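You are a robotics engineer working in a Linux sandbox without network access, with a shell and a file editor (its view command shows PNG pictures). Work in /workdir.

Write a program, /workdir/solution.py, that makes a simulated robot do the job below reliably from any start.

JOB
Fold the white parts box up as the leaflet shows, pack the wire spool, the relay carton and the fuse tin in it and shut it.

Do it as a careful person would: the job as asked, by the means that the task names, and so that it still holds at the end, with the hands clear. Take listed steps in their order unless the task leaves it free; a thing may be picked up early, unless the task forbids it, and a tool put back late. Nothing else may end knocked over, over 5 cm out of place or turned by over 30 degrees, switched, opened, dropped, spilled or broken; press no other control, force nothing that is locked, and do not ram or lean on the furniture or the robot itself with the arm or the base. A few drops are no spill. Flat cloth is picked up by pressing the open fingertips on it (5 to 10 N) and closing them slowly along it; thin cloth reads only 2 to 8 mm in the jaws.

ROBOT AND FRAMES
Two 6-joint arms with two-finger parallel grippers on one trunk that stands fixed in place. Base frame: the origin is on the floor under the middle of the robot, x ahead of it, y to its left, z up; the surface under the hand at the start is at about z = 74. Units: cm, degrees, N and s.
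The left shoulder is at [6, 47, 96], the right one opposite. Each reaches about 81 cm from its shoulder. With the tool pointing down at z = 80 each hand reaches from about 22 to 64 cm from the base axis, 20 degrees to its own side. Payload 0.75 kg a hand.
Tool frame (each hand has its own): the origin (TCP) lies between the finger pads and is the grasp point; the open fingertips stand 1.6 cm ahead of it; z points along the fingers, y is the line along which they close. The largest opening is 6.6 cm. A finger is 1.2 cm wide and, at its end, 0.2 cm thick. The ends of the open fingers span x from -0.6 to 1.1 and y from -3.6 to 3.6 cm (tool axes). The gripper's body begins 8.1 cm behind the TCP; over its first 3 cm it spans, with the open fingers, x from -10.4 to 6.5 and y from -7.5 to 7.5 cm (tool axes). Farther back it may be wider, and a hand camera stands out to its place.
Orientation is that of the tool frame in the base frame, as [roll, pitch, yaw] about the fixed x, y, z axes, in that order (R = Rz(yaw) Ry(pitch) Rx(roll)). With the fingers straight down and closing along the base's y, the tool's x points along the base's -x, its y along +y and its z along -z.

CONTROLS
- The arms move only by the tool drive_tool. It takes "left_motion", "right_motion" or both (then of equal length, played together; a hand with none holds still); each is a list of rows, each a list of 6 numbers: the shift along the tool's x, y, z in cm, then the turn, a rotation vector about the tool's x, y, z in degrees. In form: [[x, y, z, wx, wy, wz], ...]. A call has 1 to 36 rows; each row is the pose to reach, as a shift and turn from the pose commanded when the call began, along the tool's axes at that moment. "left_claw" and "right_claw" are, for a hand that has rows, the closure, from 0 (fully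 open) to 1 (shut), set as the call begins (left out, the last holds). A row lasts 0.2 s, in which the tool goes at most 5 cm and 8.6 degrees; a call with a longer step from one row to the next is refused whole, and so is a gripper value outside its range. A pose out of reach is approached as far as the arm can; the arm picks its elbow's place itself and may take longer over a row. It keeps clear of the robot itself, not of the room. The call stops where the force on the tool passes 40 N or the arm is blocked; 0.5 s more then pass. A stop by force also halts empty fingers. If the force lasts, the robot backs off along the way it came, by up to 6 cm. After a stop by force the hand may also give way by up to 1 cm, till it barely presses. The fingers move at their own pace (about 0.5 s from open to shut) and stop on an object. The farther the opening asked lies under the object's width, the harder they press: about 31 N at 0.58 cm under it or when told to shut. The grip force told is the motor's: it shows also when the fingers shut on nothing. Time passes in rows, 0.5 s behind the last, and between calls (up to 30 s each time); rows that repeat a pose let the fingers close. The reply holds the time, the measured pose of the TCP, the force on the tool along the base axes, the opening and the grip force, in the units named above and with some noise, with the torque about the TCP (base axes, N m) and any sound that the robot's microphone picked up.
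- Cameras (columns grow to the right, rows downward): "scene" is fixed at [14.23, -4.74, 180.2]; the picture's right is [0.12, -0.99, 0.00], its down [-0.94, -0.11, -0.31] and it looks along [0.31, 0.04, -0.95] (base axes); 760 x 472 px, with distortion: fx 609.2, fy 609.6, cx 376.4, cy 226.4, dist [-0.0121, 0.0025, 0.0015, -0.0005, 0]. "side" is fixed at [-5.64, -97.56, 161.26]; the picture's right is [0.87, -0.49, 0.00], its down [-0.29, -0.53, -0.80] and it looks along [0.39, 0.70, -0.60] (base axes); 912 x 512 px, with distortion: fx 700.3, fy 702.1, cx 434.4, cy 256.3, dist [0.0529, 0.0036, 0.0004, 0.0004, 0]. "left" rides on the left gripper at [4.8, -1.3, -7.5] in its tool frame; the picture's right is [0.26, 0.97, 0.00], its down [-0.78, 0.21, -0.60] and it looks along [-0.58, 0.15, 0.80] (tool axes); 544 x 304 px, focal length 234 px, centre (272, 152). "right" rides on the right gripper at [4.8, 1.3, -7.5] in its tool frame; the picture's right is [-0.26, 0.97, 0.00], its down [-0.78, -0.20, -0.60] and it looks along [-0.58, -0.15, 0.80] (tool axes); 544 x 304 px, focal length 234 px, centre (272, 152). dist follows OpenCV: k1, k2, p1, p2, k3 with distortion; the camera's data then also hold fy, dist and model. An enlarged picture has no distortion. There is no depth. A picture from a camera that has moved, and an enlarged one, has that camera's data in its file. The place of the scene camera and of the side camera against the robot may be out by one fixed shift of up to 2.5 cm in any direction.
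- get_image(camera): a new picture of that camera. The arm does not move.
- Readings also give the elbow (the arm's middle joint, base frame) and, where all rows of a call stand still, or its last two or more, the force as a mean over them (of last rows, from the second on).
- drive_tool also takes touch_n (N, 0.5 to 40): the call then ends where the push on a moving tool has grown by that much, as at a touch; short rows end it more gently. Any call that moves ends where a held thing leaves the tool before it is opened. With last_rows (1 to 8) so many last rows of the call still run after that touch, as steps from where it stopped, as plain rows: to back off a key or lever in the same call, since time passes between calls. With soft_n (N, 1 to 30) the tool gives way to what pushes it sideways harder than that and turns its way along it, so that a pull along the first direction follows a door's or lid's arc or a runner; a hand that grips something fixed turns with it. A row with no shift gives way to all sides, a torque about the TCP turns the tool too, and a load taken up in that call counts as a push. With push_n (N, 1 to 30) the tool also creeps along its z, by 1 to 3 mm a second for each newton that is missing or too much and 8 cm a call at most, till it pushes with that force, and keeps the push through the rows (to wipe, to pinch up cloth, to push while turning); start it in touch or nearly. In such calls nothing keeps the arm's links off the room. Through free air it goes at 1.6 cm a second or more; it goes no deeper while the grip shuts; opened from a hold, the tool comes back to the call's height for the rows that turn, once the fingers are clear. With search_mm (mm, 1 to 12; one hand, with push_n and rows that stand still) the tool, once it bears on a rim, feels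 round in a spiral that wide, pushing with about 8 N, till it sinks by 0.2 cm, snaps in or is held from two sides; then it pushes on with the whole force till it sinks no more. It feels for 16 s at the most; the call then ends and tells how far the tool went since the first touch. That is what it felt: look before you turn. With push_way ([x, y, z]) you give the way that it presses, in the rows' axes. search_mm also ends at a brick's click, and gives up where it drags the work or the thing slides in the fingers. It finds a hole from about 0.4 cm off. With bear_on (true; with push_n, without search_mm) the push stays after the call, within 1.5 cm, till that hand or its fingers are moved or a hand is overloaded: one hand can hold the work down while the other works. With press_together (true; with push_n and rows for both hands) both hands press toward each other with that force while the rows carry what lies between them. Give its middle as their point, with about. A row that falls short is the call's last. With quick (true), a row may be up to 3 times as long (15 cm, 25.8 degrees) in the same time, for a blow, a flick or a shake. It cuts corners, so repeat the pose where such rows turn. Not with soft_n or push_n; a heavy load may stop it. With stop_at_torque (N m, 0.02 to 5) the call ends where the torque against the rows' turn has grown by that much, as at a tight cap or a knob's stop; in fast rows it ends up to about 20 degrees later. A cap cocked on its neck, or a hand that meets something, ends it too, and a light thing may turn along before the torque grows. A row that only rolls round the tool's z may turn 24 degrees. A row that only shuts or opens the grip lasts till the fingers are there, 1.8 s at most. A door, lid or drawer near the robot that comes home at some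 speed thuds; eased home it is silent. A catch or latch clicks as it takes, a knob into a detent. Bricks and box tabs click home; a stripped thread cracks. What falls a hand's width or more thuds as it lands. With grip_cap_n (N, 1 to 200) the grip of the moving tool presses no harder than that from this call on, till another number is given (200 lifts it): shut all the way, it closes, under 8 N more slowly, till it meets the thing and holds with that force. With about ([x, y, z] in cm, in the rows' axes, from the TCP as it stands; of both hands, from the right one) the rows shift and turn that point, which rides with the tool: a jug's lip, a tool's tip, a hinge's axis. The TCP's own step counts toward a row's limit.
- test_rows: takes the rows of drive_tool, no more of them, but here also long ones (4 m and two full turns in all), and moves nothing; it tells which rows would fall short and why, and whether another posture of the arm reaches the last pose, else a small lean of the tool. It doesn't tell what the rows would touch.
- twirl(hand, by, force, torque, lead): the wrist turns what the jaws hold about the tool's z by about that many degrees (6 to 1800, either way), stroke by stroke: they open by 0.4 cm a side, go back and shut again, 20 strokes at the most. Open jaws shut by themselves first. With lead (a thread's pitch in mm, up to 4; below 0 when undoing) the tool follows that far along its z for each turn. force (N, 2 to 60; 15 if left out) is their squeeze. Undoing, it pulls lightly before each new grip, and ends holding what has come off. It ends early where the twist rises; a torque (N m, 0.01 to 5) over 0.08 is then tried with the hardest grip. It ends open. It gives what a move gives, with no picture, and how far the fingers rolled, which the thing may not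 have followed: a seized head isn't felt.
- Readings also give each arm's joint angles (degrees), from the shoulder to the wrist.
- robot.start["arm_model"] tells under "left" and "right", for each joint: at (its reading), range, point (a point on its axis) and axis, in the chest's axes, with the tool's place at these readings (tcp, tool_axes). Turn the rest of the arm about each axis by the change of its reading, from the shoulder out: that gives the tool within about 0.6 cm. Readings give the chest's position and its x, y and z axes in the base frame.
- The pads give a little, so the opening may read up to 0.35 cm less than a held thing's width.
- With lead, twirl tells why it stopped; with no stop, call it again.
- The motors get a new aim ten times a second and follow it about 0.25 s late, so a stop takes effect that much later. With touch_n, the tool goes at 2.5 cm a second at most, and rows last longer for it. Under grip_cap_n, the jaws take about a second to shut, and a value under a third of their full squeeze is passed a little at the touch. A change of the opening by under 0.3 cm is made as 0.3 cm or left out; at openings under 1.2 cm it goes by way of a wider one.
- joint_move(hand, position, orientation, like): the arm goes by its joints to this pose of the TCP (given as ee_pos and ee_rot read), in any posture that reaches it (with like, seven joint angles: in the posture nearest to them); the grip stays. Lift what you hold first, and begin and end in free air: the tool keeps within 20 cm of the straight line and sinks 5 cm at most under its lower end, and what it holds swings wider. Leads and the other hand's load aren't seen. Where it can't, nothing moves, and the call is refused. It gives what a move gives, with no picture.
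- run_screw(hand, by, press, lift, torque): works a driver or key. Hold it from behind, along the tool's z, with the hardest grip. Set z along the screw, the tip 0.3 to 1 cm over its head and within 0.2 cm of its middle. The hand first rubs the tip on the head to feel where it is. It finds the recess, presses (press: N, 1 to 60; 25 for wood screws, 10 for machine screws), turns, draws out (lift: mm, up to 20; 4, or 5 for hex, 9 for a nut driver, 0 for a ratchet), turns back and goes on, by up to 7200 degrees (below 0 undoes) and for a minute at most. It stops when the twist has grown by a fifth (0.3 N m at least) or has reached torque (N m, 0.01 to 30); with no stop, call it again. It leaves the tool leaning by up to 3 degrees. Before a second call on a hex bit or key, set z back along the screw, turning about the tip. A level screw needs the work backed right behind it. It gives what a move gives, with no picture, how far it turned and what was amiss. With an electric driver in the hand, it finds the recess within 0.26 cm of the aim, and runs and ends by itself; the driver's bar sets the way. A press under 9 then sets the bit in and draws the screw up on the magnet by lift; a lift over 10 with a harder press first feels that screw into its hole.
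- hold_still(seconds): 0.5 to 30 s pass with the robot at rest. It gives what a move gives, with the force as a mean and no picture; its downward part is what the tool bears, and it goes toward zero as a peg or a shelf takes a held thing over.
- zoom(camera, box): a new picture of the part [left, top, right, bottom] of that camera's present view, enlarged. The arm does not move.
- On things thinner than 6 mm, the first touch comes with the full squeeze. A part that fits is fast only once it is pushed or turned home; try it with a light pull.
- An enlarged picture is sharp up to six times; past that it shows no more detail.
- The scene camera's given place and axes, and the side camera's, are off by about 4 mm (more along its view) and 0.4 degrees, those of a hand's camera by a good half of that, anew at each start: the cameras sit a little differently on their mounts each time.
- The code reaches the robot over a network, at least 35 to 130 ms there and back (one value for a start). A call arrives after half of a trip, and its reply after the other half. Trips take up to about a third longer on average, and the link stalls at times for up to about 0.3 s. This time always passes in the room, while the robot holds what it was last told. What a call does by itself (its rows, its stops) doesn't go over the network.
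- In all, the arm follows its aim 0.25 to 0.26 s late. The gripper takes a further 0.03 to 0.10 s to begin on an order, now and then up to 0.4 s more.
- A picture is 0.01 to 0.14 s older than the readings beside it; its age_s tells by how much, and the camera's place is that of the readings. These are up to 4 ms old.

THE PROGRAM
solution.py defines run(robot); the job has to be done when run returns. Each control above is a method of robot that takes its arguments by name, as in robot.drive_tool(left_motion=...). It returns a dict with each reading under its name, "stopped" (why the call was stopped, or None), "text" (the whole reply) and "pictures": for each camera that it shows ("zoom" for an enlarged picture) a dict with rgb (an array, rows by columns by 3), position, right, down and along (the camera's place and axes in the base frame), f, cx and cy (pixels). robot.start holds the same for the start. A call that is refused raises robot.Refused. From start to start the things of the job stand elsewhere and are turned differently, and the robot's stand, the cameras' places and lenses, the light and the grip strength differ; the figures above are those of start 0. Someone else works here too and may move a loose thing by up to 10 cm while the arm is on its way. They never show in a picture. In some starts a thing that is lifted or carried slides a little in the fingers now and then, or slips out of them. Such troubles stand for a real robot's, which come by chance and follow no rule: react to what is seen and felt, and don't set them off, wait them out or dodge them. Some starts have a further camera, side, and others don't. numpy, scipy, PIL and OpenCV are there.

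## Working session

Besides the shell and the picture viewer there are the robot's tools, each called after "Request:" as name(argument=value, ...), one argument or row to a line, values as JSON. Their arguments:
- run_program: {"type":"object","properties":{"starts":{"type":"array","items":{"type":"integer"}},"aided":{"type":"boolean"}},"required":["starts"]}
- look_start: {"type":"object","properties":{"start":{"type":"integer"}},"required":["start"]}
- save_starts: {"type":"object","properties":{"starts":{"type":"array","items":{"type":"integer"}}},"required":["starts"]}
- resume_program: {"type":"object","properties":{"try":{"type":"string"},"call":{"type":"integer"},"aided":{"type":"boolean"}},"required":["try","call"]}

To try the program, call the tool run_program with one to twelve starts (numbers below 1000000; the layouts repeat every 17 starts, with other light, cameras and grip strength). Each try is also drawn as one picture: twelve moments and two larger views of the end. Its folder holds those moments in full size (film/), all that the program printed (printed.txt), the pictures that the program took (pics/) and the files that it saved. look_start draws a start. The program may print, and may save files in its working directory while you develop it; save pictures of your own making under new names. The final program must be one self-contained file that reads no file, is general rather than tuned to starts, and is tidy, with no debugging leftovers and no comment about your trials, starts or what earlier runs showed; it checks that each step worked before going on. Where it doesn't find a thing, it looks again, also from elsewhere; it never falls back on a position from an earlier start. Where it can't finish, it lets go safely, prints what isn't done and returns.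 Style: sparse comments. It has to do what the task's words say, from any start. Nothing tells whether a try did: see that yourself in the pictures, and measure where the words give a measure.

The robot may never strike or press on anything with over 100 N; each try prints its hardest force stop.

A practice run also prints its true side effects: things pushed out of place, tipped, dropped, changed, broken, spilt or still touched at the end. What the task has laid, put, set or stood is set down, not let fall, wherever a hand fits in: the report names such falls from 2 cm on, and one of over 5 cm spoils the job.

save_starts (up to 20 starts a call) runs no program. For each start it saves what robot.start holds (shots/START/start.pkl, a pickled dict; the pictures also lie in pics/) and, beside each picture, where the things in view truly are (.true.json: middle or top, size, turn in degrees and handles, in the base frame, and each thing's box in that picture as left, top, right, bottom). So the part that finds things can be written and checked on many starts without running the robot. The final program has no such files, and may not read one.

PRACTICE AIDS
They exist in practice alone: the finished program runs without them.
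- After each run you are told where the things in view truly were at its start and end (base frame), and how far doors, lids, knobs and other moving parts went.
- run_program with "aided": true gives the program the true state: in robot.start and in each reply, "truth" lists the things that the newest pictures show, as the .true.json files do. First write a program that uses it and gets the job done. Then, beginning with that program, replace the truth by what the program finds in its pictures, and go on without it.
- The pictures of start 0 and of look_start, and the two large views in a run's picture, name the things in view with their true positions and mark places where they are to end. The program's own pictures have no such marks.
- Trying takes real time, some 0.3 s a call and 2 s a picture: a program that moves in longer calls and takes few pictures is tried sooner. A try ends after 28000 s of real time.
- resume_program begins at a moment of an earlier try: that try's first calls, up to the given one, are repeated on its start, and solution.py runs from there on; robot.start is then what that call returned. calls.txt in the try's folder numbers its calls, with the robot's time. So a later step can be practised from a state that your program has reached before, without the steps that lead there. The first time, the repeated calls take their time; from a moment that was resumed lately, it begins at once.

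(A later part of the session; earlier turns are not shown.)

```bash
cd /workdir; cat src/c_fold.py
```

```text
# ---------------------------------------------------------------- moving about the box

GRIPPER = np.array([(0, 0, -5.5, 2.8), (-0.5, -6, -10.2, 2), (-0.5, 6, -10.2, 2), (5.3, 0, -9.6, 2), (-8.8, 0, -13.1, 2.6),
                    (0, 0, -17, 3), (0, 0, -21.5, 4)])  # balls: x, y, z, radius
ENDS = np.array([(0, -10, CARD), (0, 20, CARD)])


def title(name):
    return name[0] if isinstance(name, tuple) else name


def clearance(M):
    """How far the gripper keeps from the robot's stand and the side wall, and from where the leaflet may lean."""
    x, y, z = apply(M, GRIPPER[:, :3]).T
    fixed = np.minimum(np.hypot(np.maximum(x - 17, 0), np.maximum(z - 83.3, 0)), 60.5 - y)
    return (fixed - GRIPPER[:, 3]).min(), (61 + 0.35 * (z - TABLE) - x - GRIPPER[:, 3]).min()


def upright(arm, points, jaws):
    """The steepest hand that reaches all the points; its pose at the first."""
    out = unit((np.mean(points, axis=0) - arm.shoulder) * [1, 1, 0])
    for lean in range(0, 50, 3):
        fingers = out * sin(lean) - Z * cos(lean)
        if all(arm.posture(hand(p + Z * up, fingers, jaws)) is not None for p in points for up in (0, 8)):
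            return hand(points[0], fingers, jaws)
    raise Failed(f"the {arm.name} hand cannot reach {np.round(points[0], 1)}")


def parked(arm):
    return hand([26, 46 * arm.side, TABLE + 28], -Z, Y)


class Bench:
    """The two hands at the box. The front hand is the one at its front wall, the rear hand the one at its lid."""

    def __init__(self, robot):
        self.rig = Rig(robot)
        self.eyes = Eyes(self.rig)
        self.box, self.angles = np.eye(4), {panel.name: 0.0 for panel in PANELS}
        self.front, self.rear = self.rig.arms

    def set_box(self, M):
        lid_left = M[1, 1] > 0
        self.box = M @ np.diag([-1 if lid_left else 1, 1, 1, 1])
        self.front, self.rear = self.rig.arms[::-1] if lid_left else self.rig.arms

    def station(self, x, y):
        """The box square to the robot, y off the middle towards the front hand."""
        return pose(np.diag([-1, self.rear.side, 1]), [x, y * self.front.side, TABLE])

    def world(self, M):
        return self.box @ M @ np.diag([1, np.sign(np.linalg.det(self.box)), 1, 1])

    def way(self, vector):
        return self.box[:3, :3] @ vector

    def go(self, arm, way, **options):
        self.rig.move({arm: way}, **options)

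    def wait(self, seconds):
        self.rig.call("hold_still", seconds=seconds)

    def rise(self, arm, height, opening=None):
        M = arm.goal
        if M[2, 3] < TABLE + height - 0.5:
            self.go(arm, [M, shift(0, 0, TABLE + height - M[2, 3]) @ M], opening=opening)

    def come(self, arm, M, height=9.0, opening=None):
        """Brings the hand over M."""
        self.rise(arm, height)
        self.rig.travel(arm, shift(0, 0, max(TABLE + height - M[2, 3], 0)) @ M, opening)

    def park(self, arm):
        self.come(arm, parked(arm), 12, JAWS)

    def hold(self, arm, x, y, lean=30.0, z=CARD, force=15, gap=JAWS):
        """Presses the card down with two open fingertips, the hand leaning away from the other one."""
        away = 1 if arm is self.rear else -1
        M = self.world(hand([x, y, z + 0.55 * sin(lean)], [0, -away * sin(lean), -cos(lean)], -away * X))
        if norm(M - arm.goal) < 1 and arm.load.any():
            return
        if norm(M - arm.goal) < 6:
            self.let_go(arm, 1.5)
        else:
            self.come(arm, M, 9, gap)
        self.go(arm, [shift(0, 0, 1.2) @ M], opening=gap, step=1.5)
        self.go(arm, [M, pressing(M, force / 2), pressing(M, force)], step=1.5)

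    def let_go(self, arm, height):
        M = arm.tip()
        self.go(arm, [M, M, shift(0, 0, height) @ M])

    def across(self, y, z, roll, x=0.0):
        """A hand whose jaws close in the y-z plane; a positive roll points its fingers towards the lid."""
        return self.world(hand([x, y, z], [0, sin(roll), -cos(roll)], [0, -cos(roll), -sin(roll)]))

    def off(self, box):
        """How far the box's ends lie from those of the given pose."""
        return norm(apply(self.box, ENDS) - apply(box, ENDS), axis=1).max()

    def look(self, arm=None, *names):
        """Finds the box anew and measures the named hinges, with the scene camera and that hand's."""
        views = [self.eyes.scene(apply(self.box, [0, 6, 0]), 50)] + ([self.eyes.hand(arm)] if arm else [])
        before, (box, angles) = self.box, locate(views, self.box, self.angles, names)
        if DEBUG: box, angles = dev_look(self, views, names, box, angles)
        if box is None:
            raise Failed("the box was lost from view")
        self.box, self.angles = box, angles
        if self.off(before) > 2.5 and any(arm.load.any() for arm in self.rig.arms):
            raise Failed("the box moved under the hand")

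    def expect(self, name, least):
        if self.angles[name] < least:
            raise Failed(f"the {title(name)} is folded by only {self.angles[name]:.0f} degrees")

    def feel(self, arm, name):
        if arm.opening < 0.08:
            raise Failed(f"the {title(name)} is not in the fingers")

    def pinch(self, arm, name, force):
        self.go(arm, [arm.goal] * 7, opening=0, cap=force)
        self.feel(arm, name)


# ---------------------------------------------------------------- folding

class Folding(Bench):
    def drag(self, target):
        """Slides the blank to the target pose under the fingertips of both hands."""
        start = self.box
        turn = rotvec(target[:3, :3] @ start[:3, :3].T)[2]
        stages = [moved(start, *(target - start)[:2, 3] * t, turn * t) for t in ramp(0, 1, 0.1)]
        holds = {}
        for arm, spot in zip((self.front, self.rear), ENDS):
            points = [apply(B, spot) for B in stages]
            holds[arm] = upright(arm, points, np.cross(Z, points[0] - arm.shoulder))
            self.come(arm, holds[arm], 8, opening=0)
        self.look()
        if self.off(start) > 1:
            return
        self.rig.move({arm: [shift(0, 0, 1) @ M, M, pressing(M, 10), pressing(M, 10)] for arm, M in holds.items()}, step=1.5)
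        ways = {}
        for arm, M in holds.items():
            spot = apply(inv(start), arm.tip()[:3, 3])
            points = np.array([apply(B, spot) for B in stages])
            ways[arm] = [(pose(M[:3, :3], p), np.r_[4.0 * unit(d + 1e-9) - 10 * Z, 0, 0, 0])
                         for p, d in zip(points[1:], np.diff(points, axis=0))]
        self.rig.move(ways, step=1.0)
        self.rig.move({arm: [pressing(arm.tip(), 4), arm.tip(), shift(0, 0, 8) @ arm.tip()] for arm in holds})
        self.box = target
        self.look()

    def raise_panel(self, arm, name, hinge, out, width, facing, goal=None, least_lean=0):
        """Picks a flat panel's edge up and, with a goal, bends the panel over to that angle.

        One fingertip stands on the card inside the hinge while the other takes the edge and the hand
        rolls inwards. The crease keeps part of that, so the next stroke takes the edge higher on the pad."""
        hinge, along = np.array([*hinge, 0.0]), np.cross(out, Z)
        own = np.sign(along @ (apply(inv(self.box), arm.shoulder) - hinge))
        gap = min(width + 1.3, JAWS)
        span = gap - 0.45
        foot = np.array([width - span, CARD])

        def face(angle, radius=width):
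            return np.array([radius * cos(angle) + 0.15 * sin(angle), 0.15 + radius * sin(angle) - 0.15 * cos(angle)])

        def fingers(middle, roll):
            down = (out * sin(roll) - Z * cos(roll)) * cos(lean) - along * own * sin(lean)
            p = hinge + out * middle[0] + Z * (middle[1] + 0.55 * sin(lean))
            return self.world(hand(p, down, (out * cos(roll) + Z * sin(roll)) * facing))

        def standing(roll, gap, force=0, push=0):
            M = fingers(foot + ray(roll) * gap / 2, roll)
            load = pressing(M, force, -gap / 2 * np.sign(M[:3, 1] @ self.way(out)))[1]
            return (M, load - np.r_[push * self.way(out), 0, 0, 0]) if force else M

        for lean in range(least_lean, 32, 2):
            if arm.room([shift(0, 0, z) @ standing(-3, gap) for z in (9, -0.5)] + [standing(44, 6)]) > 3:
                break
        self.come(arm, standing(-2.8, gap), 9, gap)
        self.go(arm, [shift(0, 0, 3) @ standing(-2.8, gap)])
        self.look(arm, name)
        for stroke in range(6):
            if self.angles[name] > 16:
                break
            level, roll, push = (-2, 38, 3) if stroke else (-2.8, 28, 6)
            self.go(arm, [shift(0, 0, 0.6) @ standing(level, gap)] + [standing(level, gap, f) for f in (0, 10, 20, 20)], step=1.5)
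            self.go(arm, [standing(r, span, 20, min(2 * (r - level), push)) for r in ramp(level, 1.5, 0.35)], opening=width - 0.35, cap=12)
            self.go(arm, [standing(r, span - r * 0.012, 20, push) for r in ramp(2, roll, 2)])
            self.wait(3)
            self.go(arm, [standing(roll, gap, 4)] * 2, opening=gap)
            self.go(arm, [shift(0, 0, 0.3) @ standing(r, gap) for r in ramp(roll, 0, 6)])
            self.angles[name] += 6
            self.look(arm, name)
        else:
            raise Failed(f"the {title(name)} could not be picked up")
        if goal is None:
            return
        way = [fingers(foot + [gap / 2, 0.3], 0)]
        for a in ramp(12, goal, 6):
            pad = face(a) - [0, 1.1] if a < 90 else face(a, width - 1.1) + [0.1 * (sin(a) - 1), 0]
            pad[1] = max(pad[1], 0.25)
            way.append((fingers(pad - [gap / 2, 0], 0), np.r_[self.way(Z * cos(a) - out * sin(a)) * a * 0.018, 0, 0, 0]))
        self.go(arm, way)
        self.wait(10)
        back = [M for M, _ in way[:0:-1]][:int((goal - 70) / 6)]
        self.go(arm, back + [shift(0, 0, 4) @ back[-1]])
        self.angles[name] = 0.56 * goal
        self.look(arm, name)

    def fold_ear(self, arm, name, goal=148):
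        """Takes an ear by its upper edge and turns it about its hinge."""
        x, y = name[1], 1 if name[0] == "back ear" else -1

        def held(angle, facing=None):
            radial = np.array([-x * sin(angle), y * cos(angle), 0])
            return self.world(hand([8.65 * x, 7.32 * y, 3.6] + radial * 3.4, -Z, np.cross(Z, radial) * (facing or way_round)))

        way_round = max((1, -1), key=lambda f: arm.room([held(a, f) for a in ramp(0, goal, 20)]))
        self.come(arm, held(0), 9, 4.0)
        self.look(arm, name)
        first = self.angles[name]
        self.go(arm, [shift(0, 0, 4) @ held(first), shift(*self.way(X) * x * 0.5) @ held(first)])
        self.go(arm, [held(first)])
        self.pinch(arm, name, 15)
        self.go(arm, [held(a) for a in ramp(first, goal, 6)], turn=7)
        self.wait(10)
        self.feel(arm, name)
        self.go(arm, [held(a) for a in ramp(goal, 90, 6)], turn=7)
        self.go(arm, [held(90)] * 2 + [shift(0, 0, 5) @ held(90)], opening=2.5)
        self.angles[name] = 0.59 * goal
        self.go(arm, [arm.goal] * 2, opening=JAWS)
        self.look(arm, name)

    def roll_front(self):
        """Lifts the front wall by its raised end, rolls the inner wall over and clamps the two together."""
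        arm, x = self.front, -4.5

        def arc(angle):
            return np.array([-7.65, 0]) + max(9.6 - angle * 0.02, 8.9) * np.array([-cos(angle), sin(angle)])

        def rolled(angle):
            return np.array([-7.68 + 4.0 * sin(angle) - 0.15 * cos(angle), 6.1 + 4.0 * cos(angle) + 0.15 * sin(angle)])

        def inner(point, roll, gap, push=(0, 0)):
            M = self.across(*(point - ray(roll) * gap / 2), roll, x)
            force = self.way([0, *push])
            return M, np.r_[force, np.cross(apply(self.box, [x, *point]) - M[:3, 3], force)]

        self.rise(arm, 5)
        self.go(arm, [self.across(-21.5, 5, 35, x), self.across(-21, 1.0, 35, x)], opening=0, cap=200)
        self.go(arm, [self.across(y, 0.6, 35, x) for y in (-19.5, -17.4)] + [inner(arc(a), 35, 0) for a in ramp(10, 45, 5)], step=1.0)
        self.go(arm, [arm.goal] * 3, opening=JAWS)
        self.go(arm, [inner(arc(a), 35, JAWS, (2, 0)) for a in ramp(68, 106, 4)])
        self.go(arm, [inner(rolled(a), np.interp(a, (50, 110), (35, 0)), JAWS, (1, -5)) for a in ramp(50, 110, 3)])
        self.go(arm, [inner(rolled(a), 0, 4.3, (0, -5)) for a in (114, 118, 122, 126)], opening=4.3)
        way = [self.across(np.interp(t, (0, 1), (-6.4, -7.35)), np.interp(t, (0, 1), (3.4, 1.3)), 0, x) for t in ramp(0, 1, 0.1)]
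        self.go(arm, [pressing(M, 4) for M in way], opening=0, cap=12)
        self.go(arm, [pressing(way[-1], 3)] * 4, opening=0, cap=200)
        if DEBUG: show(self, 'clamped', arm, ['side'])

    def press_front(self):
        """Presses the rolled edge down while the eased clamp slides down the wall, so that the tabs click home."""
        rear, front = self.rear, self.front
        M = self.world(hand([6.0, -7.15, 5.8], [-0.25, -0.45, -1], -X))
        self.let_go(rear, 9)
        self.come(rear, M, 9, 0)
        self.go(rear, [shift(0, 0, 1) @ M, M, pressing(M, 8)], step=1.0)
        clicks = self.rig.clicks
        for force in (29, 33, 33):
            clamp = self.across(-7.33, apply(inv(self.box), front.tip()[:3, 3])[2], 0, -4.5)
            self.go(front, [clamp] * 4, opening=0, cap=9)
            self.go(rear, [pressing(M, f) for f in (18, 25, force, force)])
            self.go(front, [pressing(clamp, f) for f in (8, 8, 14, 14, 20, 20)])
            if DEBUG: show(self, 'slid', front, ['side'])
            self.go(front, [front.tip()] * 4, opening=1.5)
            if self.rig.clicks > clicks:
                break
            self.go(rear, [pressing(M, 8)] * 2)
            self.go(front, [self.across(-7.33, 2.2, 0, -4.5)] * 2)
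        else:
            raise Failed("the tabs did not click")
        self.let_go(rear, 4)
        self.angles.update({"front wall": 90, "wall top": 87, "inner wall": 93, ("side", 1): 89, ("side", -1): 89,
                            ("front ear", 1): 90, ("front ear", -1): 90})

    def slide(self, target):
        """Slides the tray to the target pose by its front wall."""
        arm = self.front
        M = self.across(-7.33, 2.5, 0, -4.5)
        self.park(self.rear)
        if norm(M - arm.goal) > 2.5:
            self.come(arm, M, 9, 3)
        self.go(arm, [M], step=1.5)
        self.pinch(arm, "front wall", 200)
        self.go(arm, [pressing(M, 3), pressing(target @ inv(self.box) @ M, 3)], step=1.0, turn=2)
        self.box = target
        self.go(arm, [arm.goal] * 3 + [shift(0, 0, 6) @ arm.goal], opening=3)
        self.look()

    def under(self, y, z, lean=50):
        """The rear hand leaning back, with the upper corners of its fingertips at (y, z)."""
        return self.world(hand([0, y + 0.55 * cos(lean), z - 0.55 * sin(lean)], [0, -sin(lean), -cos(lean)], -X))

    def raise_back(self):
        """Gets under the raised flap and swings the lid up until the back wall stands."""
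        arm = self.rear
        self.come(arm, self.under(33.5, 1.1), 8, 3)
        way = [self.under(33.5, 1.1), self.under(30.8, 1.1)]
        for a in ramp(4, 100, 4):
            way.append(self.under(*([7.66, 0] + np.interp(a, (4, 40, 100), (23.1, 21.5, 19)) * ray(a))))
        self.go(arm, way, step=1.5)
        self.wait(10)
        if DEBUG: show(self, 'back up', arm, ['side'])
        self.go(arm, way[:9:-1] + [shift(*self.way(Y) * 4) @ way[10]])
        self.angles["back wall"] = 43
        self.look(arm, "back wall", "lid", "flap")

    def fold_wing(self, x, goal=150):
        """Takes the wing on side x by its end and turns it about its hinge."""
        arm, wall, lid, first = self.rear, self.angles["back wall"], self.angles["lid"], self.angles["wing", x]

        def held(angle, wall, facing=None, back=0):
            along, normal = np.r_[0, ray(wall + lid)], np.r_[0, ray(wall + lid + 90)]
            radial = x * X * cos(angle) + normal * sin(angle)
            tilt = np.interp(angle, (30, 130), (4, 25))
            fingers = -along * cos(tilt) - radial * sin(tilt)
            point = np.r_[8.21 * x, [7.66, 0.15] + 5.3 * ray(wall)] + along * 10.9 + radial * 3.1
            return self.world(hand(point - fingers * back, fingers, np.cross(along, radial) * (facing or way_round)))

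        def path(steep, facing=None):
            return [held(first, w, facing) for w in ramp(wall, steep, 5)] + [held(a, steep, facing) for a in ramp(first, goal, 6)]

        steep, way_round = max(((w - lid, f) for w in (55, 65, 75) for f in (1, -1)),
                               key=lambda c: arm.room([held(first, wall, c[1], 5)] + path(*c)))
        self.come(arm, held(first, wall, back=5), 20, 5)
        self.go(arm, [held(first, wall, back=5), held(first, wall)], step=1.5)
        self.pinch(arm, "wing", 20)
        self.go(arm, path(steep), turn=7)
        self.wait(10)
        self.feel(arm, "wing")
        self.go(arm, [held(a, steep) for a in ramp(goal, 90, 6)] + [held(90, w) for w in ramp(steep, wall, 5)], turn=7)
        self.go(arm, [held(90, wall)] * 2 + [held(90, wall, back=10)], opening=2.5)
        self.go(arm, [arm.goal] * 2, opening=JAWS)
        self.angles["wing", x] = 0.58 * goal
        self.look(arm, "back wall", "lid", "flap", ("wing", x))

    def fold_flap(self, goal=112):
        """Takes the flap and lays the lid back while turning the flap up."""
        arm, wall, lid = self.rear, self.angles["back wall"], self.angles["lid"]
        slope = wall + lid + self.angles["flap"]

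        def held(wall, lid, slope, back=0):
            point = [7.66, 0.15] + 5.3 * ray(wall) + 14.3 * ray(wall + lid) + (3.0 + back) * ray(slope)
            return self.across(*point, slope - 90)

        self.come(arm, held(wall, lid, slope, 5), 20, 5)
        self.go(arm, [held(wall, lid, slope, 5), held(wall, lid, slope)], step=1.5)
        self.pinch(arm, "flap", 20)
        self.go(arm, [held(wall * (1 - t), lid * (1 - t), slope + (goal - slope) * t) for t in ramp(0, 1, 0.06)])
        self.wait(10)
        self.feel(arm, "flap")
        self.go(arm, [held(0, 0, a) for a in ramp(goal, 75, 6)])
        self.go(arm, [arm.goal] * 2 + [held(0, 0, 75, 6)], opening=4)
        self.angles.update({"back wall": 0, "lid": 0, "flap": 0.58 * goal})
        self.look(arm, "back wall", "flap")

    def crease(self, arm, name, hinge, out, goal, start):
        """Pushes an upright panel over with one fingertip and holds it there."""
        hinge = np.array([*hinge, 0.15])

        def pushing(angle, facing=None):
            normal = out * sin(angle) - Z * cos(angle)
            point = hinge + 3.4 * (out * cos(angle) + Z * sin(angle)) + 0.15 * normal
            return self.world(hand(point - out * 1.2, -Z, out * (facing or way_round))), np.r_[self.way(normal) * -3, 0, 0, 0]

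        way_round = max((1, -1), key=lambda f: arm.room([pushing(a, f)[0] for a in (start, goal)]))
        self.come(arm, pushing(start)[0], 9, 5)
        self.go(arm, [pushing(start)[0]], step=1.5)
        self.go(arm, [pushing(start)[0]] * 2 + [pushing(a) for a in ramp(start, goal, 5)], opening=2.4)
        self.wait(10)
        way = [pushing(a)[0] for a in ramp(goal, start, 6)]
        self.go(arm, way + [shift(0, 0, 6) @ way[-1]], opening=5)
        self.angles[name] = 0.59 * goal
        self.look(arm, name)

    def lift_lid(self):
        """Lifts the lid by its flap, so that it stays off the table."""
        arm, flap = self.rear, self.angles["flap"] + 4

        def held(wall):
            return self.across(*([7.66, 0.15] + 19.6 * ray(wall) + 3.0 * ray(wall + flap)), wall + flap - 90)

        self.come(arm, held(0), 9, 4)
        self.go(arm, [held(0) @ shift(0, 0, -4), held(0)], step=1.5)
        self.pinch(arm, "flap", 20)
        self.go(arm, [held(a) for a in ramp(0, 56, 4)])
        self.wait(8)
        self.go(arm, [held(a) for a in ramp(56, 20, 4)])
        self.go(arm, [arm.goal] * 3 + [arm.goal @ shift(0, 0, -5)], opening=4)
        self.angles["back wall"] = 16
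        self.look(arm, "back wall", "lid", "flap")

    def on_lid(self, wall, lid, radius):
        """The rear hand's fingertips on the outside of the lid."""
        slope = wall + lid
        point = [7.66, 0.15] + 5.3 * ray(wall) + radius * ray(slope)
        point += ray(slope - 90) * (0.15 + 0.55 * abs(sin(slope - 130)))
        return self.world(hand([0, *point], [0, -sin(50), -cos(50)], -X))

    def on_flap(self, lid, flap, radius):
        """The front hand's fingertips on the outside of the flap."""
        slope = 90 + lid + flap
        point = [7.66, 5.45] + 14.3 * ray(90 + lid) + radius * ray(slope)
        point += ray(slope - 90) * (0.15 + 0.55 * abs(sin(slope - 220)))
        return self.world(hand([0, *point], [0, sin(40), -cos(40)], X))

    def close_lid(self):
        """The rear hand swings the lid over and down while the front hand tucks the flap in."""
        front, rear = self.front, self.rear
        self.hold(front, 0, -7.3, 40, 5.65, 15, 3)
        self.come(rear, self.under(31, 1.4), 14, 3)
        way = [self.under(31, 1.4), self.under(25.8, 1.4)]
        for a in ramp(8, 70, 4):
            way.append(self.under(*([7.66, 0] + np.interp(a, (8, 45, 70), (18.2, 17.5, 14.5)) * ray(a))))
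        way += [self.on_lid(w, 10, r) for w, r in zip(ramp(70, 90, 4), np.linspace(9, 7, 6))]
        self.go(rear, way + [self.on_lid(90, a, 7) for a in ramp(12, 56, 3.5)], step=1.5)
        if DEBUG: show(self, 'closing', rear, ['side'])
        self.go(front, [shift(*self.way(by)) @ front.tip() for by in ([0, 0, 0], [0, 0, 0.6], [0, -4, 2], [0, -4, 7])])
        self.angles.update({"back wall": 90, "lid": 51})
        self.look(front, "lid", "flap")
        self.go(front, [self.on_flap(56, a, 3.2) for a in ramp(45, 108, 5)])
        if DEBUG: show(self, 'flap pushed', front, ['side'])
        part = ramp(56, 78, 1.5)
        self.rig.move({rear: [self.on_lid(90, a, 7) for a in part],
                       front: [self.on_flap(a, np.interp(a, (70, 78), (108, 102)), np.interp(a, (56, 78), (3.2, 1.6))) for a in part]})
        if DEBUG: show(self, 'tucked', front, ['side'])
        self.go(front, [shift(*self.way([0, -4, 3])) @ front.goal])
        self.go(rear, [self.on_lid(90, a, 7) for a in ramp(78, 90, 2)] + [pressing(self.on_lid(90, 90, 7), 2)] * 3)
        if DEBUG: show(self, 'pressed', rear, ['side'])
        self.wait(10)
        self.let_go(rear, 12)
        self.angles.update({"lid": 90, "flap": 90, ("wing", 1): 90, ("wing", -1): 90})
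```

```bash
cd /workdir; cat src/d_job.py src/z_dev.py
```

```text
# ---------------------------------------------------------------- the job

SPARE = [(48, 47), (58, 47), (59, 38)]  # places for things that lie in the way, on either side


class Job(Folding):
    def __init__(self, robot):
        super().__init__(robot)
        self.things = things()

    def calibrate(self):
        for arm in self.rig.arms:
            self.rig.place(arm, parked(arm))
        seen, views = self.eyes.find_blank(), []
        for arm in self.rig.arms:
            for joints in LOOKS:
                self.rig.travel(arm, arm.fk(joints + arm.offset), JAWS)
                views.append(self.eyes.hand(arm))
            self.park(arm)
        again = self.eyes.find_blank()
        still = seen is not None and again is not None and norm(again - seen) < 0.3
        box = self.eyes.calibrate(seen, views) if still else None
        if box is None:
            raise Failed("the flat box was not found")
        self.eyes.settle_scene(box, again)
        self.set_box(box)

    def nearest(self, thing):
        return self.rig.arms[int(thing.pose[1, 3] < 0)]

    def search(self, wanted):
        """Looks for the things with the scene camera, then with the hands' cameras."""
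        def views():
            for arm in self.rig.arms:
                self.park(arm)
            for y in (30, -30):
                yield self.eyes.scene(np.array([45, y, TABLE]), 60), np.array([45, y, TABLE]), 34
            for arm in self.rig.arms:
                for x, y in ((32, 42), (46, 42), (46, 24), (32, 24), (38, 6)):
                    spot = np.array([x, y * arm.side, TABLE])
                    self.come(arm, upright(arm, [spot + 22 * Z], Y), 22, JAWS)
                    yield self.eyes.hand(arm), spot + 6 * X, 20
                self.park(arm)

        for thing in wanted:
            thing.pose = None
        for view, middle, reach in views():
            for thing in wanted:
                if thing.pose is None:
                    thing.pose = thing.find(view, middle, reach, 0.2)
            if all(thing.pose is not None for thing in wanted):
                return
        raise Failed("not found: " + ", ".join(thing.name for thing in wanted if thing.pose is None))

    def over(self, M):
        """The pose M of a thing, lifted no higher than it needs to pass."""
        x, y, _ = apply(inv(self.box), M[:3, 3])
        gap = np.hypot(max(abs(x) - 9, 0), max(abs(y - 10) - 18, 0)) if self.angles["side", -1] > 45 else np.inf
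        return pose(M[:3, :3], [*M[:2, 3], TABLE + np.interp(gap, (6, 10), (6.5, 3))])

    def plan(self, arm, thing, targets, leans):
        """The best way of the hand from its grasp of the thing to one of the targets, or None."""
        best = (0, None)
        for lean in leans:
            grip = hand([0, 0, 0.45], [sin(lean), 0, -cos(lean)], -Y)
            for flip in range(0, 360, 30 if thing.round else 180):
                start = thing.pose @ about(np.zeros(3), Z, flip)
                for target in targets:
                    turn = rotvec(target[:3, :3] @ start[:3, :3].T)[2]
                    for turn in (turn, turn - 360 * np.sign(turn)):
                        over = [self.over(moved(start, *(target - start)[:2, 3] * t, turn * t)) for t in ramp(0, 1, 0.07)]
                        way = [M @ grip for M in [shift(0, 0, 8) @ start, start] + over + [target]]
                        fixed, back = np.min([clearance(M) for M in way[1:]], axis=0)
                        room = min(arm.room(way) - 3, 20)
                        score = 100 + room + 4 * min(back, 0) - 0.05 * abs(turn) - 0.2 * abs(lean - 20)
                        if room > 0 and fixed > 1 and score > best[0]:
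                            best = score, way[1:]
        return best[1]

    def pull(self, arm, thing):
        """Slides a thing that no grasp suits towards the middle of the hand's reach."""
        start = apply(thing.pose, Z * thing.size[2])
        end = start + 8 * unit([42 - start[0], 38 * arm.side - start[1], 0])
        M = upright(arm, [start, end], np.cross(Z, start - arm.shoulder))
        self.come(arm, M, 8, 0)
        self.go(arm, [shift(0, 0, 1) @ M, M, pressing(M, 6), pressing(pose(M[:3, :3], end), 6)], step=1.0)
        self.let_go(arm, 8)
        self.search([thing])

    def approach(self, thing, targets, leans):
        """Brings a hand over the thing and sights it; returns the hand and its way, which is None if no grasp serves."""
        sighted = False
        for _ in range(5):
            if thing.pose is None:
                self.search([thing])
            arm = self.nearest(thing)
            way = self.plan(arm, thing, targets, leans)
            if way is None:
                return arm, None
            self.come(arm, way[0], 8.5, JAWS)
            if sighted:
                return arm, way
            before, thing.pose = thing.pose, thing.find(self.eyes.hand(arm), thing.pose[:3, 3], 5, 0.1)
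            if DEBUG: dev_thing(self, thing, before)
            sighted = thing.pose is not None and norm((thing.pose - before)[:3, 3]) < 1.5
        raise Failed(f"the {thing.name} does not lie still")

    def carry(self, thing, targets, leans):
        """Takes the thing to one of the target poses; returns a view of it there and its place, or None if no grasp serves."""
        arm, way = self.approach(thing, targets, leans)
        if way is None:
            return None

        def held():
            return abs(arm.opening + 0.15 - thing.size[1]) < 0.5

        def release(M):
            self.rig.carrying = False
            self.go(arm, [M] * 3, opening=thing.size[1] + 0.9, cap=200)
            self.go(arm, [shift(0, 0, 8.5) @ M], step=2.0)
            self.go(arm, [arm.goal] * 3, opening=JAWS)

        thing.pose = None
        self.go(arm, [shift(0, 0, 2.5) @ way[0], way[0]], step=1.5)
        self.go(arm, [way[0]] * 7, opening=0, cap=20)
        if DEBUG: show(self, 'grasped', arm, [])
        if not held():
            raise Failed(f"the {thing.name} was not grasped well")
        self.rig.carrying = True
        try:
            self.go(arm, way[1:-1], step=3.5)
            self.go(arm, [way[-2], shift(0, 0, 1) @ way[-1], way[-1], way[-1]], step=1.5)
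        except Failed:
            self.wait(1)
            if held():
                self.come(arm, way[0])
                self.go(arm, [way[0]], step=1.5)
                release(way[0])
            raise
        if DEBUG: show(self, 'set down', arm, [])
        if not held():
            raise Failed(f"the {thing.name} slipped")
        release(way[-1])
        return self.eyes.hand(arm), way[-1][:3, 3]

    def set_aside(self, thing):
        arm = self.nearest(thing)
        others = [other.pose[:3, 3] for other in self.things if other is not thing and other.pose is not None]
        spots = [np.array([x, y * arm.side, TABLE]) for x, y in SPARE]
        spot = max(spots, key=lambda p: min([8] + [norm(other - p) for other in others]))
        arrived = self.carry(thing, [pose(rot(Z, turn), spot) for turn in (-30, 0, 30)], (0, 10, 20, 30, 40))
        if arrived:
            thing.pose = thing.find(*arrived, 3, 0.1)
        else:
            self.pull(self.nearest(thing), thing)

    def in_the_way(self, thing):
        if thing.pose is None:
            self.search([thing])
        x, y = thing.pose[0, 3], thing.pose[1, 3] * self.rear.side
        return x < 57 and -33 < y < 42 or x < 45 and y > 0

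    def clear(self):
        self.search(self.things)
        for thing in self.things:
            for _ in range(3):
                if self.in_the_way(thing):
                    self.set_aside(thing)

    def bring(self, x, y, tolerance, means):
        target = self.station(x, y)
        for _ in range(6):
            if self.off(target) < tolerance:
                return
            means(target)
        raise Failed("the box could not be slid into place")

    def steady(self):
        """Holds the tray down at its place for the work on its back and lid."""
        self.bring(37, -3, 2.5, self.slide)
        self.hold(self.front, 0, -7.2, z=5.65, force=18, gap=3)

    def side_up(self, x):
        name = ("side", x)
        if self.angles[name] < 79:
            self.bring(*((34, 5) if x < 0 else (40.5, 4)), 1.2, self.drag)
            self.hold(self.rear, -1.5 * x, 6.5)
            self.raise_panel(self.front, name, (8.65 * x, -5), X * x, 5.35, -x, 154, 4)
            self.let_go(self.rear, 3)
            self.expect(name, 79)

    def front_ear_in(self, x):
        self.bring(40.5, 4, 3, self.drag)
        self.hold(self.rear, 0, 10)
        self.fold_ear(self.front, ("front ear", x), 148)
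        self.expect(("front ear", x), 78)

    def front_wall_up(self):
        self.bring(40.5, 4, 3, self.drag)
        self.hold(self.rear, 0, 4, force=20)
        self.raise_panel(self.front, "inner wall", (0, -13.5), -Y, 5.35, 1)
        self.roll_front()
        self.press_front()

    def back_ear_in(self, x):
        self.steady()
        self.fold_ear(self.rear, ("back ear", x), 155)
        self.expect(("back ear", x), 80)

    def back_wall_up(self):
        self.steady()
        if self.angles["back wall"] + self.angles["lid"] < 10:
            self.raise_panel(self.rear, "flap", (0, 27.26), Y, 4.6, -1)
        self.raise_back()
        self.expect("back wall", 25)

    def wing_in(self, x):
        self.steady()
        self.fold_wing(x)
        self.expect(("wing", x), 70)

    def flap_in(self):
        self.steady()
        self.fold_flap()
        self.expect("flap", 52)

    def wing_past_upright(self, x):
        self.steady()
        self.crease(self.rear, ("wing", x), (8.21 * x, 21.5), X * x, 166, 80)
        self.expect(("wing", x), 88)

    def pack(self, thing):
        for _ in range(3):
            if thing.pose is None:
                self.search([thing])
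            arm = self.nearest(thing)
            self.park(self.rig.arms[arm is self.rig.arms[0]])
            self.look()
            x, y = thing.berth
            along = self.way(Y) * self.rear.side
            point = apply(self.box, [0, 0.3, CARD]) + x * np.cross(along, Z) + y * along
            target = pose(np.column_stack([-arm.side * along, arm.side * np.cross(along, Z), Z]), point)
            arrived = self.carry(thing, [target], (20,))
            if arrived and thing.shows(arrived[0], target):
                return
            if not arrived:
                self.set_aside(thing)
        raise Failed(f"the {thing.name} is not in the box")

    def shut(self):
        if self.angles["back wall"] < 12:
            self.look()
            self.steady()
            self.lift_lid()
        self.close_lid()
        for arm in self.rig.arms:
            self.park(arm)
        self.look(None, "lid")
        self.expect("lid", 84)

    def steps(self):
        return ([("finding the box", self.calibrate), ("making room", self.clear)] +
                [("sides up", partial(self.side_up, x)) for x in (-1, 1)] +
                [("front ears in", partial(self.front_ear_in, x)) for x in (1, -1)] +
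                [("front wall up and locked", self.front_wall_up)] +
                [("back ears in", partial(self.back_ear_in, x)) for x in (-1, 1)] +
                [("back wall up", self.back_wall_up)] +
                [("wings in", partial(self.wing_in, x)) for x in (-1, 1)] + [("flap in", self.flap_in)] +
                [("wings creased", partial(self.wing_past_upright, x)) for x in (-1, 1)] +
                [(f"{thing.name} packed", partial(self.pack, thing)) for thing in self.things] +
                [("lid shut", self.shut)])

    def withdraw(self):
        """Lets go and takes both hands away, the one that holds the box last."""
        self.rig.carrying = False
        for arm in sorted(self.rig.arms, key=lambda arm: arm.load.any()):
            for back in (5, 0, 0):
                arm.resume()
                try:
                    self.go(arm, [arm.goal] * 2, opening=min(arm.opening + 1.2, JAWS), cap=200)
                    if back and arm.goal[2, 3] < TABLE + 22:
                        self.go(arm, [arm.goal @ shift(0, 0, -back)])
                    self.park(arm)
                    self.rig.place(arm, parked(arm))
                    break
                except Failed as trouble:
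                    print(f"While withdrawing, {trouble}.")

    def survey(self):
        """Finds the box and all its hinges anew: with the scene camera, else from above with either hand's."""
        for arm in [None] + self.rig.arms:
            if arm:
                self.come(arm, upright(arm, [np.array([40, 8 * arm.side, TABLE + 26])], Y), 26, JAWS)
            view = self.eyes.hand(arm) if arm else self.eyes.scene(apply(self.box, [0, 6, 0]), 60)
            box, angles = locate([view], self.box, self.angles, [name for name in self.angles if name not in ("base", "wall top")])
            if DEBUG: box, angles = dev_look(self, [view], [name for name in self.angles if name not in ("base", "wall top")], box, angles)
            if arm:
                self.park(arm)
            if box is not None:
                self.box, self.angles = box, angles
                return
        raise Failed("the box was not found again")

    def attempt(self, step):
        for left in (3, 2, 1, 0):
            try:
                return step()
            except Failed as trouble:
                if DEBUG: log('RETRY', self.rig.n, trouble)
                self.withdraw()
                if not left:
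                    raise
                print(f"Trying again: {trouble}.")
                if step != self.calibrate:
                    self.survey()


def run(robot):
    job = Job(robot)
    steps = job.steps()
    for k, (_, step) in enumerate(steps):
        try:
            job.attempt(step)
        except Failed as trouble:
            print(f"Stopped: {trouble}. Not done:", ", ".join(dict.fromkeys(what for what, _ in steps[k:])))
            return
    print("The box is folded, packed and shut.")


# ---------------------------------------------------------------- development only
import pickle, time, traceback
np.set_printoptions(precision=2, suppress=True, linewidth=200)
DEBUG=True
LOG=open('out.txt','w'); TRUTH={}; TRACE=[]; PICS=[]; LOOKED=[]; JOB=[]; FIX=np.zeros(3); MARKS=[]
def log(*a): print(*a,file=LOG,flush=True)
def mock(): return type(JOB[0].rig.robot).__name__=='Mock'
def plain(v):
    if isinstance(v,dict): return {k:plain(x) for k,x in v.items()}
    if isinstance(v,(list,tuple)): return [plain(x) for x in v]
    return v.tolist() if isinstance(v,(np.ndarray,np.generic)) else v
def state(job):
    e=job.eyes; S={a.name:dict({k:np.copy(getattr(a,k)) for k in ('command','joints','offset','base','goal','load','aim','way','bias','force','opening')},mount=e.mounts[a],error=e.errors[a].copy()) for a in job.rig.arms}
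    S.update(box=job.box,angles=dict(job.angles),things=[t.pose for t in job.things],correction=e.correction,fix=FIX.copy(),lid_left=job.rear.side>0,whole=(e.whole.camera,e.whole.f,e.whole.centre,e.whole.rgb.shape),extra={k:getattr(job,k) for k in ('clicks',) if hasattr(job,k)})
    return S
_call=Rig.call
def _logged(self,control,**k):
    r=_call(self,control,**k); self.n=getattr(self,'n',0)+1; self.time=r.get('time_s') or getattr(self,'time',0)
    for t in r.get('truth') or []: TRUTH[t['name'].replace('white parts box ','')]=dict(t,n=self.n)
    extra=[l for l in r['text'].split('\n') if l.strip() and not l.startswith(('left_','right_','chest ','time_s','left joints','right joints','stops so far'))]
    if extra and control in('drive_tool','hold_still'): print('!!',self.n,str(extra)[:130],end=' | ',file=LOG)
    st=state(JOB[0]); TRACE.append((control,st))
    for name,p in (r.get('pictures') or {}).items(): PICS.append(dict(n=self.n,cam=k.get('camera',name),zoom=name=='zoom',pic=p,arms=st,truth=dict(TRUTH)))
    return r
Rig.call=_logged
def dump():
    pickle.dump((TRACE,MARKS),open('trace.pkl','wb')); pickle.dump(PICS,open('log.pkl','wb')); pickle.dump(LOOKED,open('looks.pkl','wb'))
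def true_name(job,name):
    if isinstance(name,tuple): return ('right ' if (name[1]>0)==(job.rear.side<0) else 'left ')+{'wing':'lid wing'}.get(name[0],name[0])
    return {'flap':'lid flap'}.get(name,name)
def short(name): return ''.join(w[0] for w in name[0].split())+'+-'[name[1]<0] if isinstance(name,tuple) else ''.join(w[0] for w in name.split()) if ' ' in name else name
def true_box(job):
    t=TRUTH['white parts box']; M=pose(rot(Z,t['yaw']),[*t['centre'][:2],TABLE]+FIX); return M@np.diag([-job.rear.side,1,1,1])
def true_angles(job,age=3): return {p.name:TRUTH[k]['now'] for p in PANELS[1:] for k in [true_name(job,p.name)] if k in TRUTH and TRUTH[k]['n']>job.rig.n-age}
SHOWN={}
def show(job,tag,arm=None,cams=None):
    rig=job.rig
    if mock(): return
    s=f"{rig.n} {tag}:"
    for c in cams if cams is not None else [arm.name if arm else 'scene']: rig.call('get_image',camera=c if c!='side' or SIDE else 'scene')
    if TRUTH and cams!=[]:
        t=TRUTH['white parts box']; s+=(f" tilt {t['tilt']}" if t['tilt']>1 else '')
        for k,v in true_angles(job).items():
            if abs(v-SHOWN.get(k,0))>1.5: s+=f' {short(k)}={v:.0f}'; SHOWN[k]=v
    if arm:
        I=inv(job.box); M=arm.tip()
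        s+=f" e{(I[:3,:3]@(M-arm.goal)[:3,3]).round(1)} F{(I[:3,:3]@arm.force).round(0)} op {arm.opening}"
    print(s.replace('  ',' ').replace('  ',' ').replace('. ',' ').replace('.]',']'),end=' | ',file=LOG,flush=True)
def dev_look(job,views,names,box,angles):
    rec=dict(n=job.rig.n,names=names,box=job.box,angles=dict(job.angles),cameras=[v.camera for v in views],found=box,found_angles=angles,fresh=[],true_angles={},true_box=box); LOOKED.append(rec)
    s=f"{job.rig.n}:s{locate.support[0]:.2f}"[:-2]+f"{locate.support[0]:.2f}"[-2:]+('' if locate.support[1]<1 else f'R{locate.support[1]}')
    if TRUTH:
        A=true_angles(job); B=true_box(job); rec.update(true_box=B,true_angles=true_angles(job,9999),fresh=list(A))
        err=9 if box is None else norm(apply(B,ENDS)-apply(box,ENDS),axis=1).max()
        if err>0.35: s+=f" e{err:.1f}"
        if err>0.8: s+=' BADPOSE'; box=B; angles=angles or dict(job.angles)
        for n in names:
            s+=f" {short(n)}{angles[n]:.0f}"
            if n in A and abs(A[n]-angles[n])>3: s+=f"({A[n]:.0f})"
            if n in A and abs(A[n]-angles[n])>10 and A[n]!=PREV.get(n): s+='BAD'; angles[n]=A[n]
    elif box is not None: s+=''.join(f" {short(n)}{angles[n]:.0f}" for n in names)
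    print(s.replace('s0.','s'),end=' | ',file=LOG,flush=True); return box,angles
PREV={}
def dev_thing(job,t,before):
    s=f"{job.rig.n}:{t.name[:4]} {t.score:.2f} "+('None' if t.pose is None else f"d{norm((t.pose-before)[:3,3]):.1f}")
    if t.name in TRUTH and t.pose is not None: s+=f" e{norm(t.pose[:2,3]-FIX[:2]-TRUTH[t.name]['centre'][:2]):.1f}"
    print(s,end=' | ',file=LOG,flush=True)
def begin(robot,restore=False):
    global SIDE
    for t in robot.start.get('truth') or []: TRUTH[t['name'].replace('white parts box ','')]=dict(t,n=0)
    if restore:
        robot.start['pictures']={c:robot.get_image(camera=c)['pictures'][c] for c in ('left','right','scene')}
        try: robot.start['pictures']['side']=robot.get_image(camera='side')['pictures']['side']
        except Exception: pass
    SIDE='side' in robot.start['pictures']
    job=Job(robot); JOB.append(job); e=job.eyes; job.rig.n=0
    if restore:
        S=next(s for s in STATE if max(np.abs(np.array(s[a.name]['joints'])-a.joints).max() for a in job.rig.arms)<1 and norm(np.array(s['whole'][0])-e.whole.camera)<0.1)
        for a in job.rig.arms:
            s={k:np.array(v) for k,v in S[a.name].items()}; e.mounts[a],e.errors[a]=s.pop('mount'),s.pop('error')
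            for k in ('command','offset','base','goal','load','aim','way','bias'): setattr(a,k,s[k])
        job.box=np.array(S['box']); job.angles.update(S['angles']); e.correction=np.array(S['correction']); FIX[:]=S['fix']
        job.front,job.rear=job.rig.arms[::-1] if S['lid_left'] else job.rig.arms
        for t,p in zip(job.things,S['things']): t.pose=None if p is None else np.array(p)
        for k,v in S['extra'].items(): setattr(job,k,v)
    return job
def stages(job,first=0,last=99):
    try:
        for k,(what,step) in list(enumerate(job.steps()))[first:last]:
            MARKS.append((k,job.rig.n)); print(f"\n[{k} {what} n{job.rig.n} t{getattr(job.rig,'time',0):.0f}] ",end='',file=LOG); job.attempt(step)
            if k==0 and TRUTH: FIX[:]=(job.box-true_box(job))[:3,3]
        log('\nDONE',job.rig.n,job.rig.time)
        if not mock():
            job.eyes.scene(apply(job.box,[0,0,3]),30)
            if SIDE:
                p=job.rig.robot.start['pictures']['side']; u,v=View(p,camera_of(p)).project(apply(job.box,[0,0,3])); job.rig.call('zoom',camera='side',box=[int(u-100),int(v-60),int(u+100),int(v+60)])
    except Failed as e: log('FAILED',e); print(e)
    except Exception: log(traceback.format_exc()); traceback.print_exc()
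    finally: dump()
```

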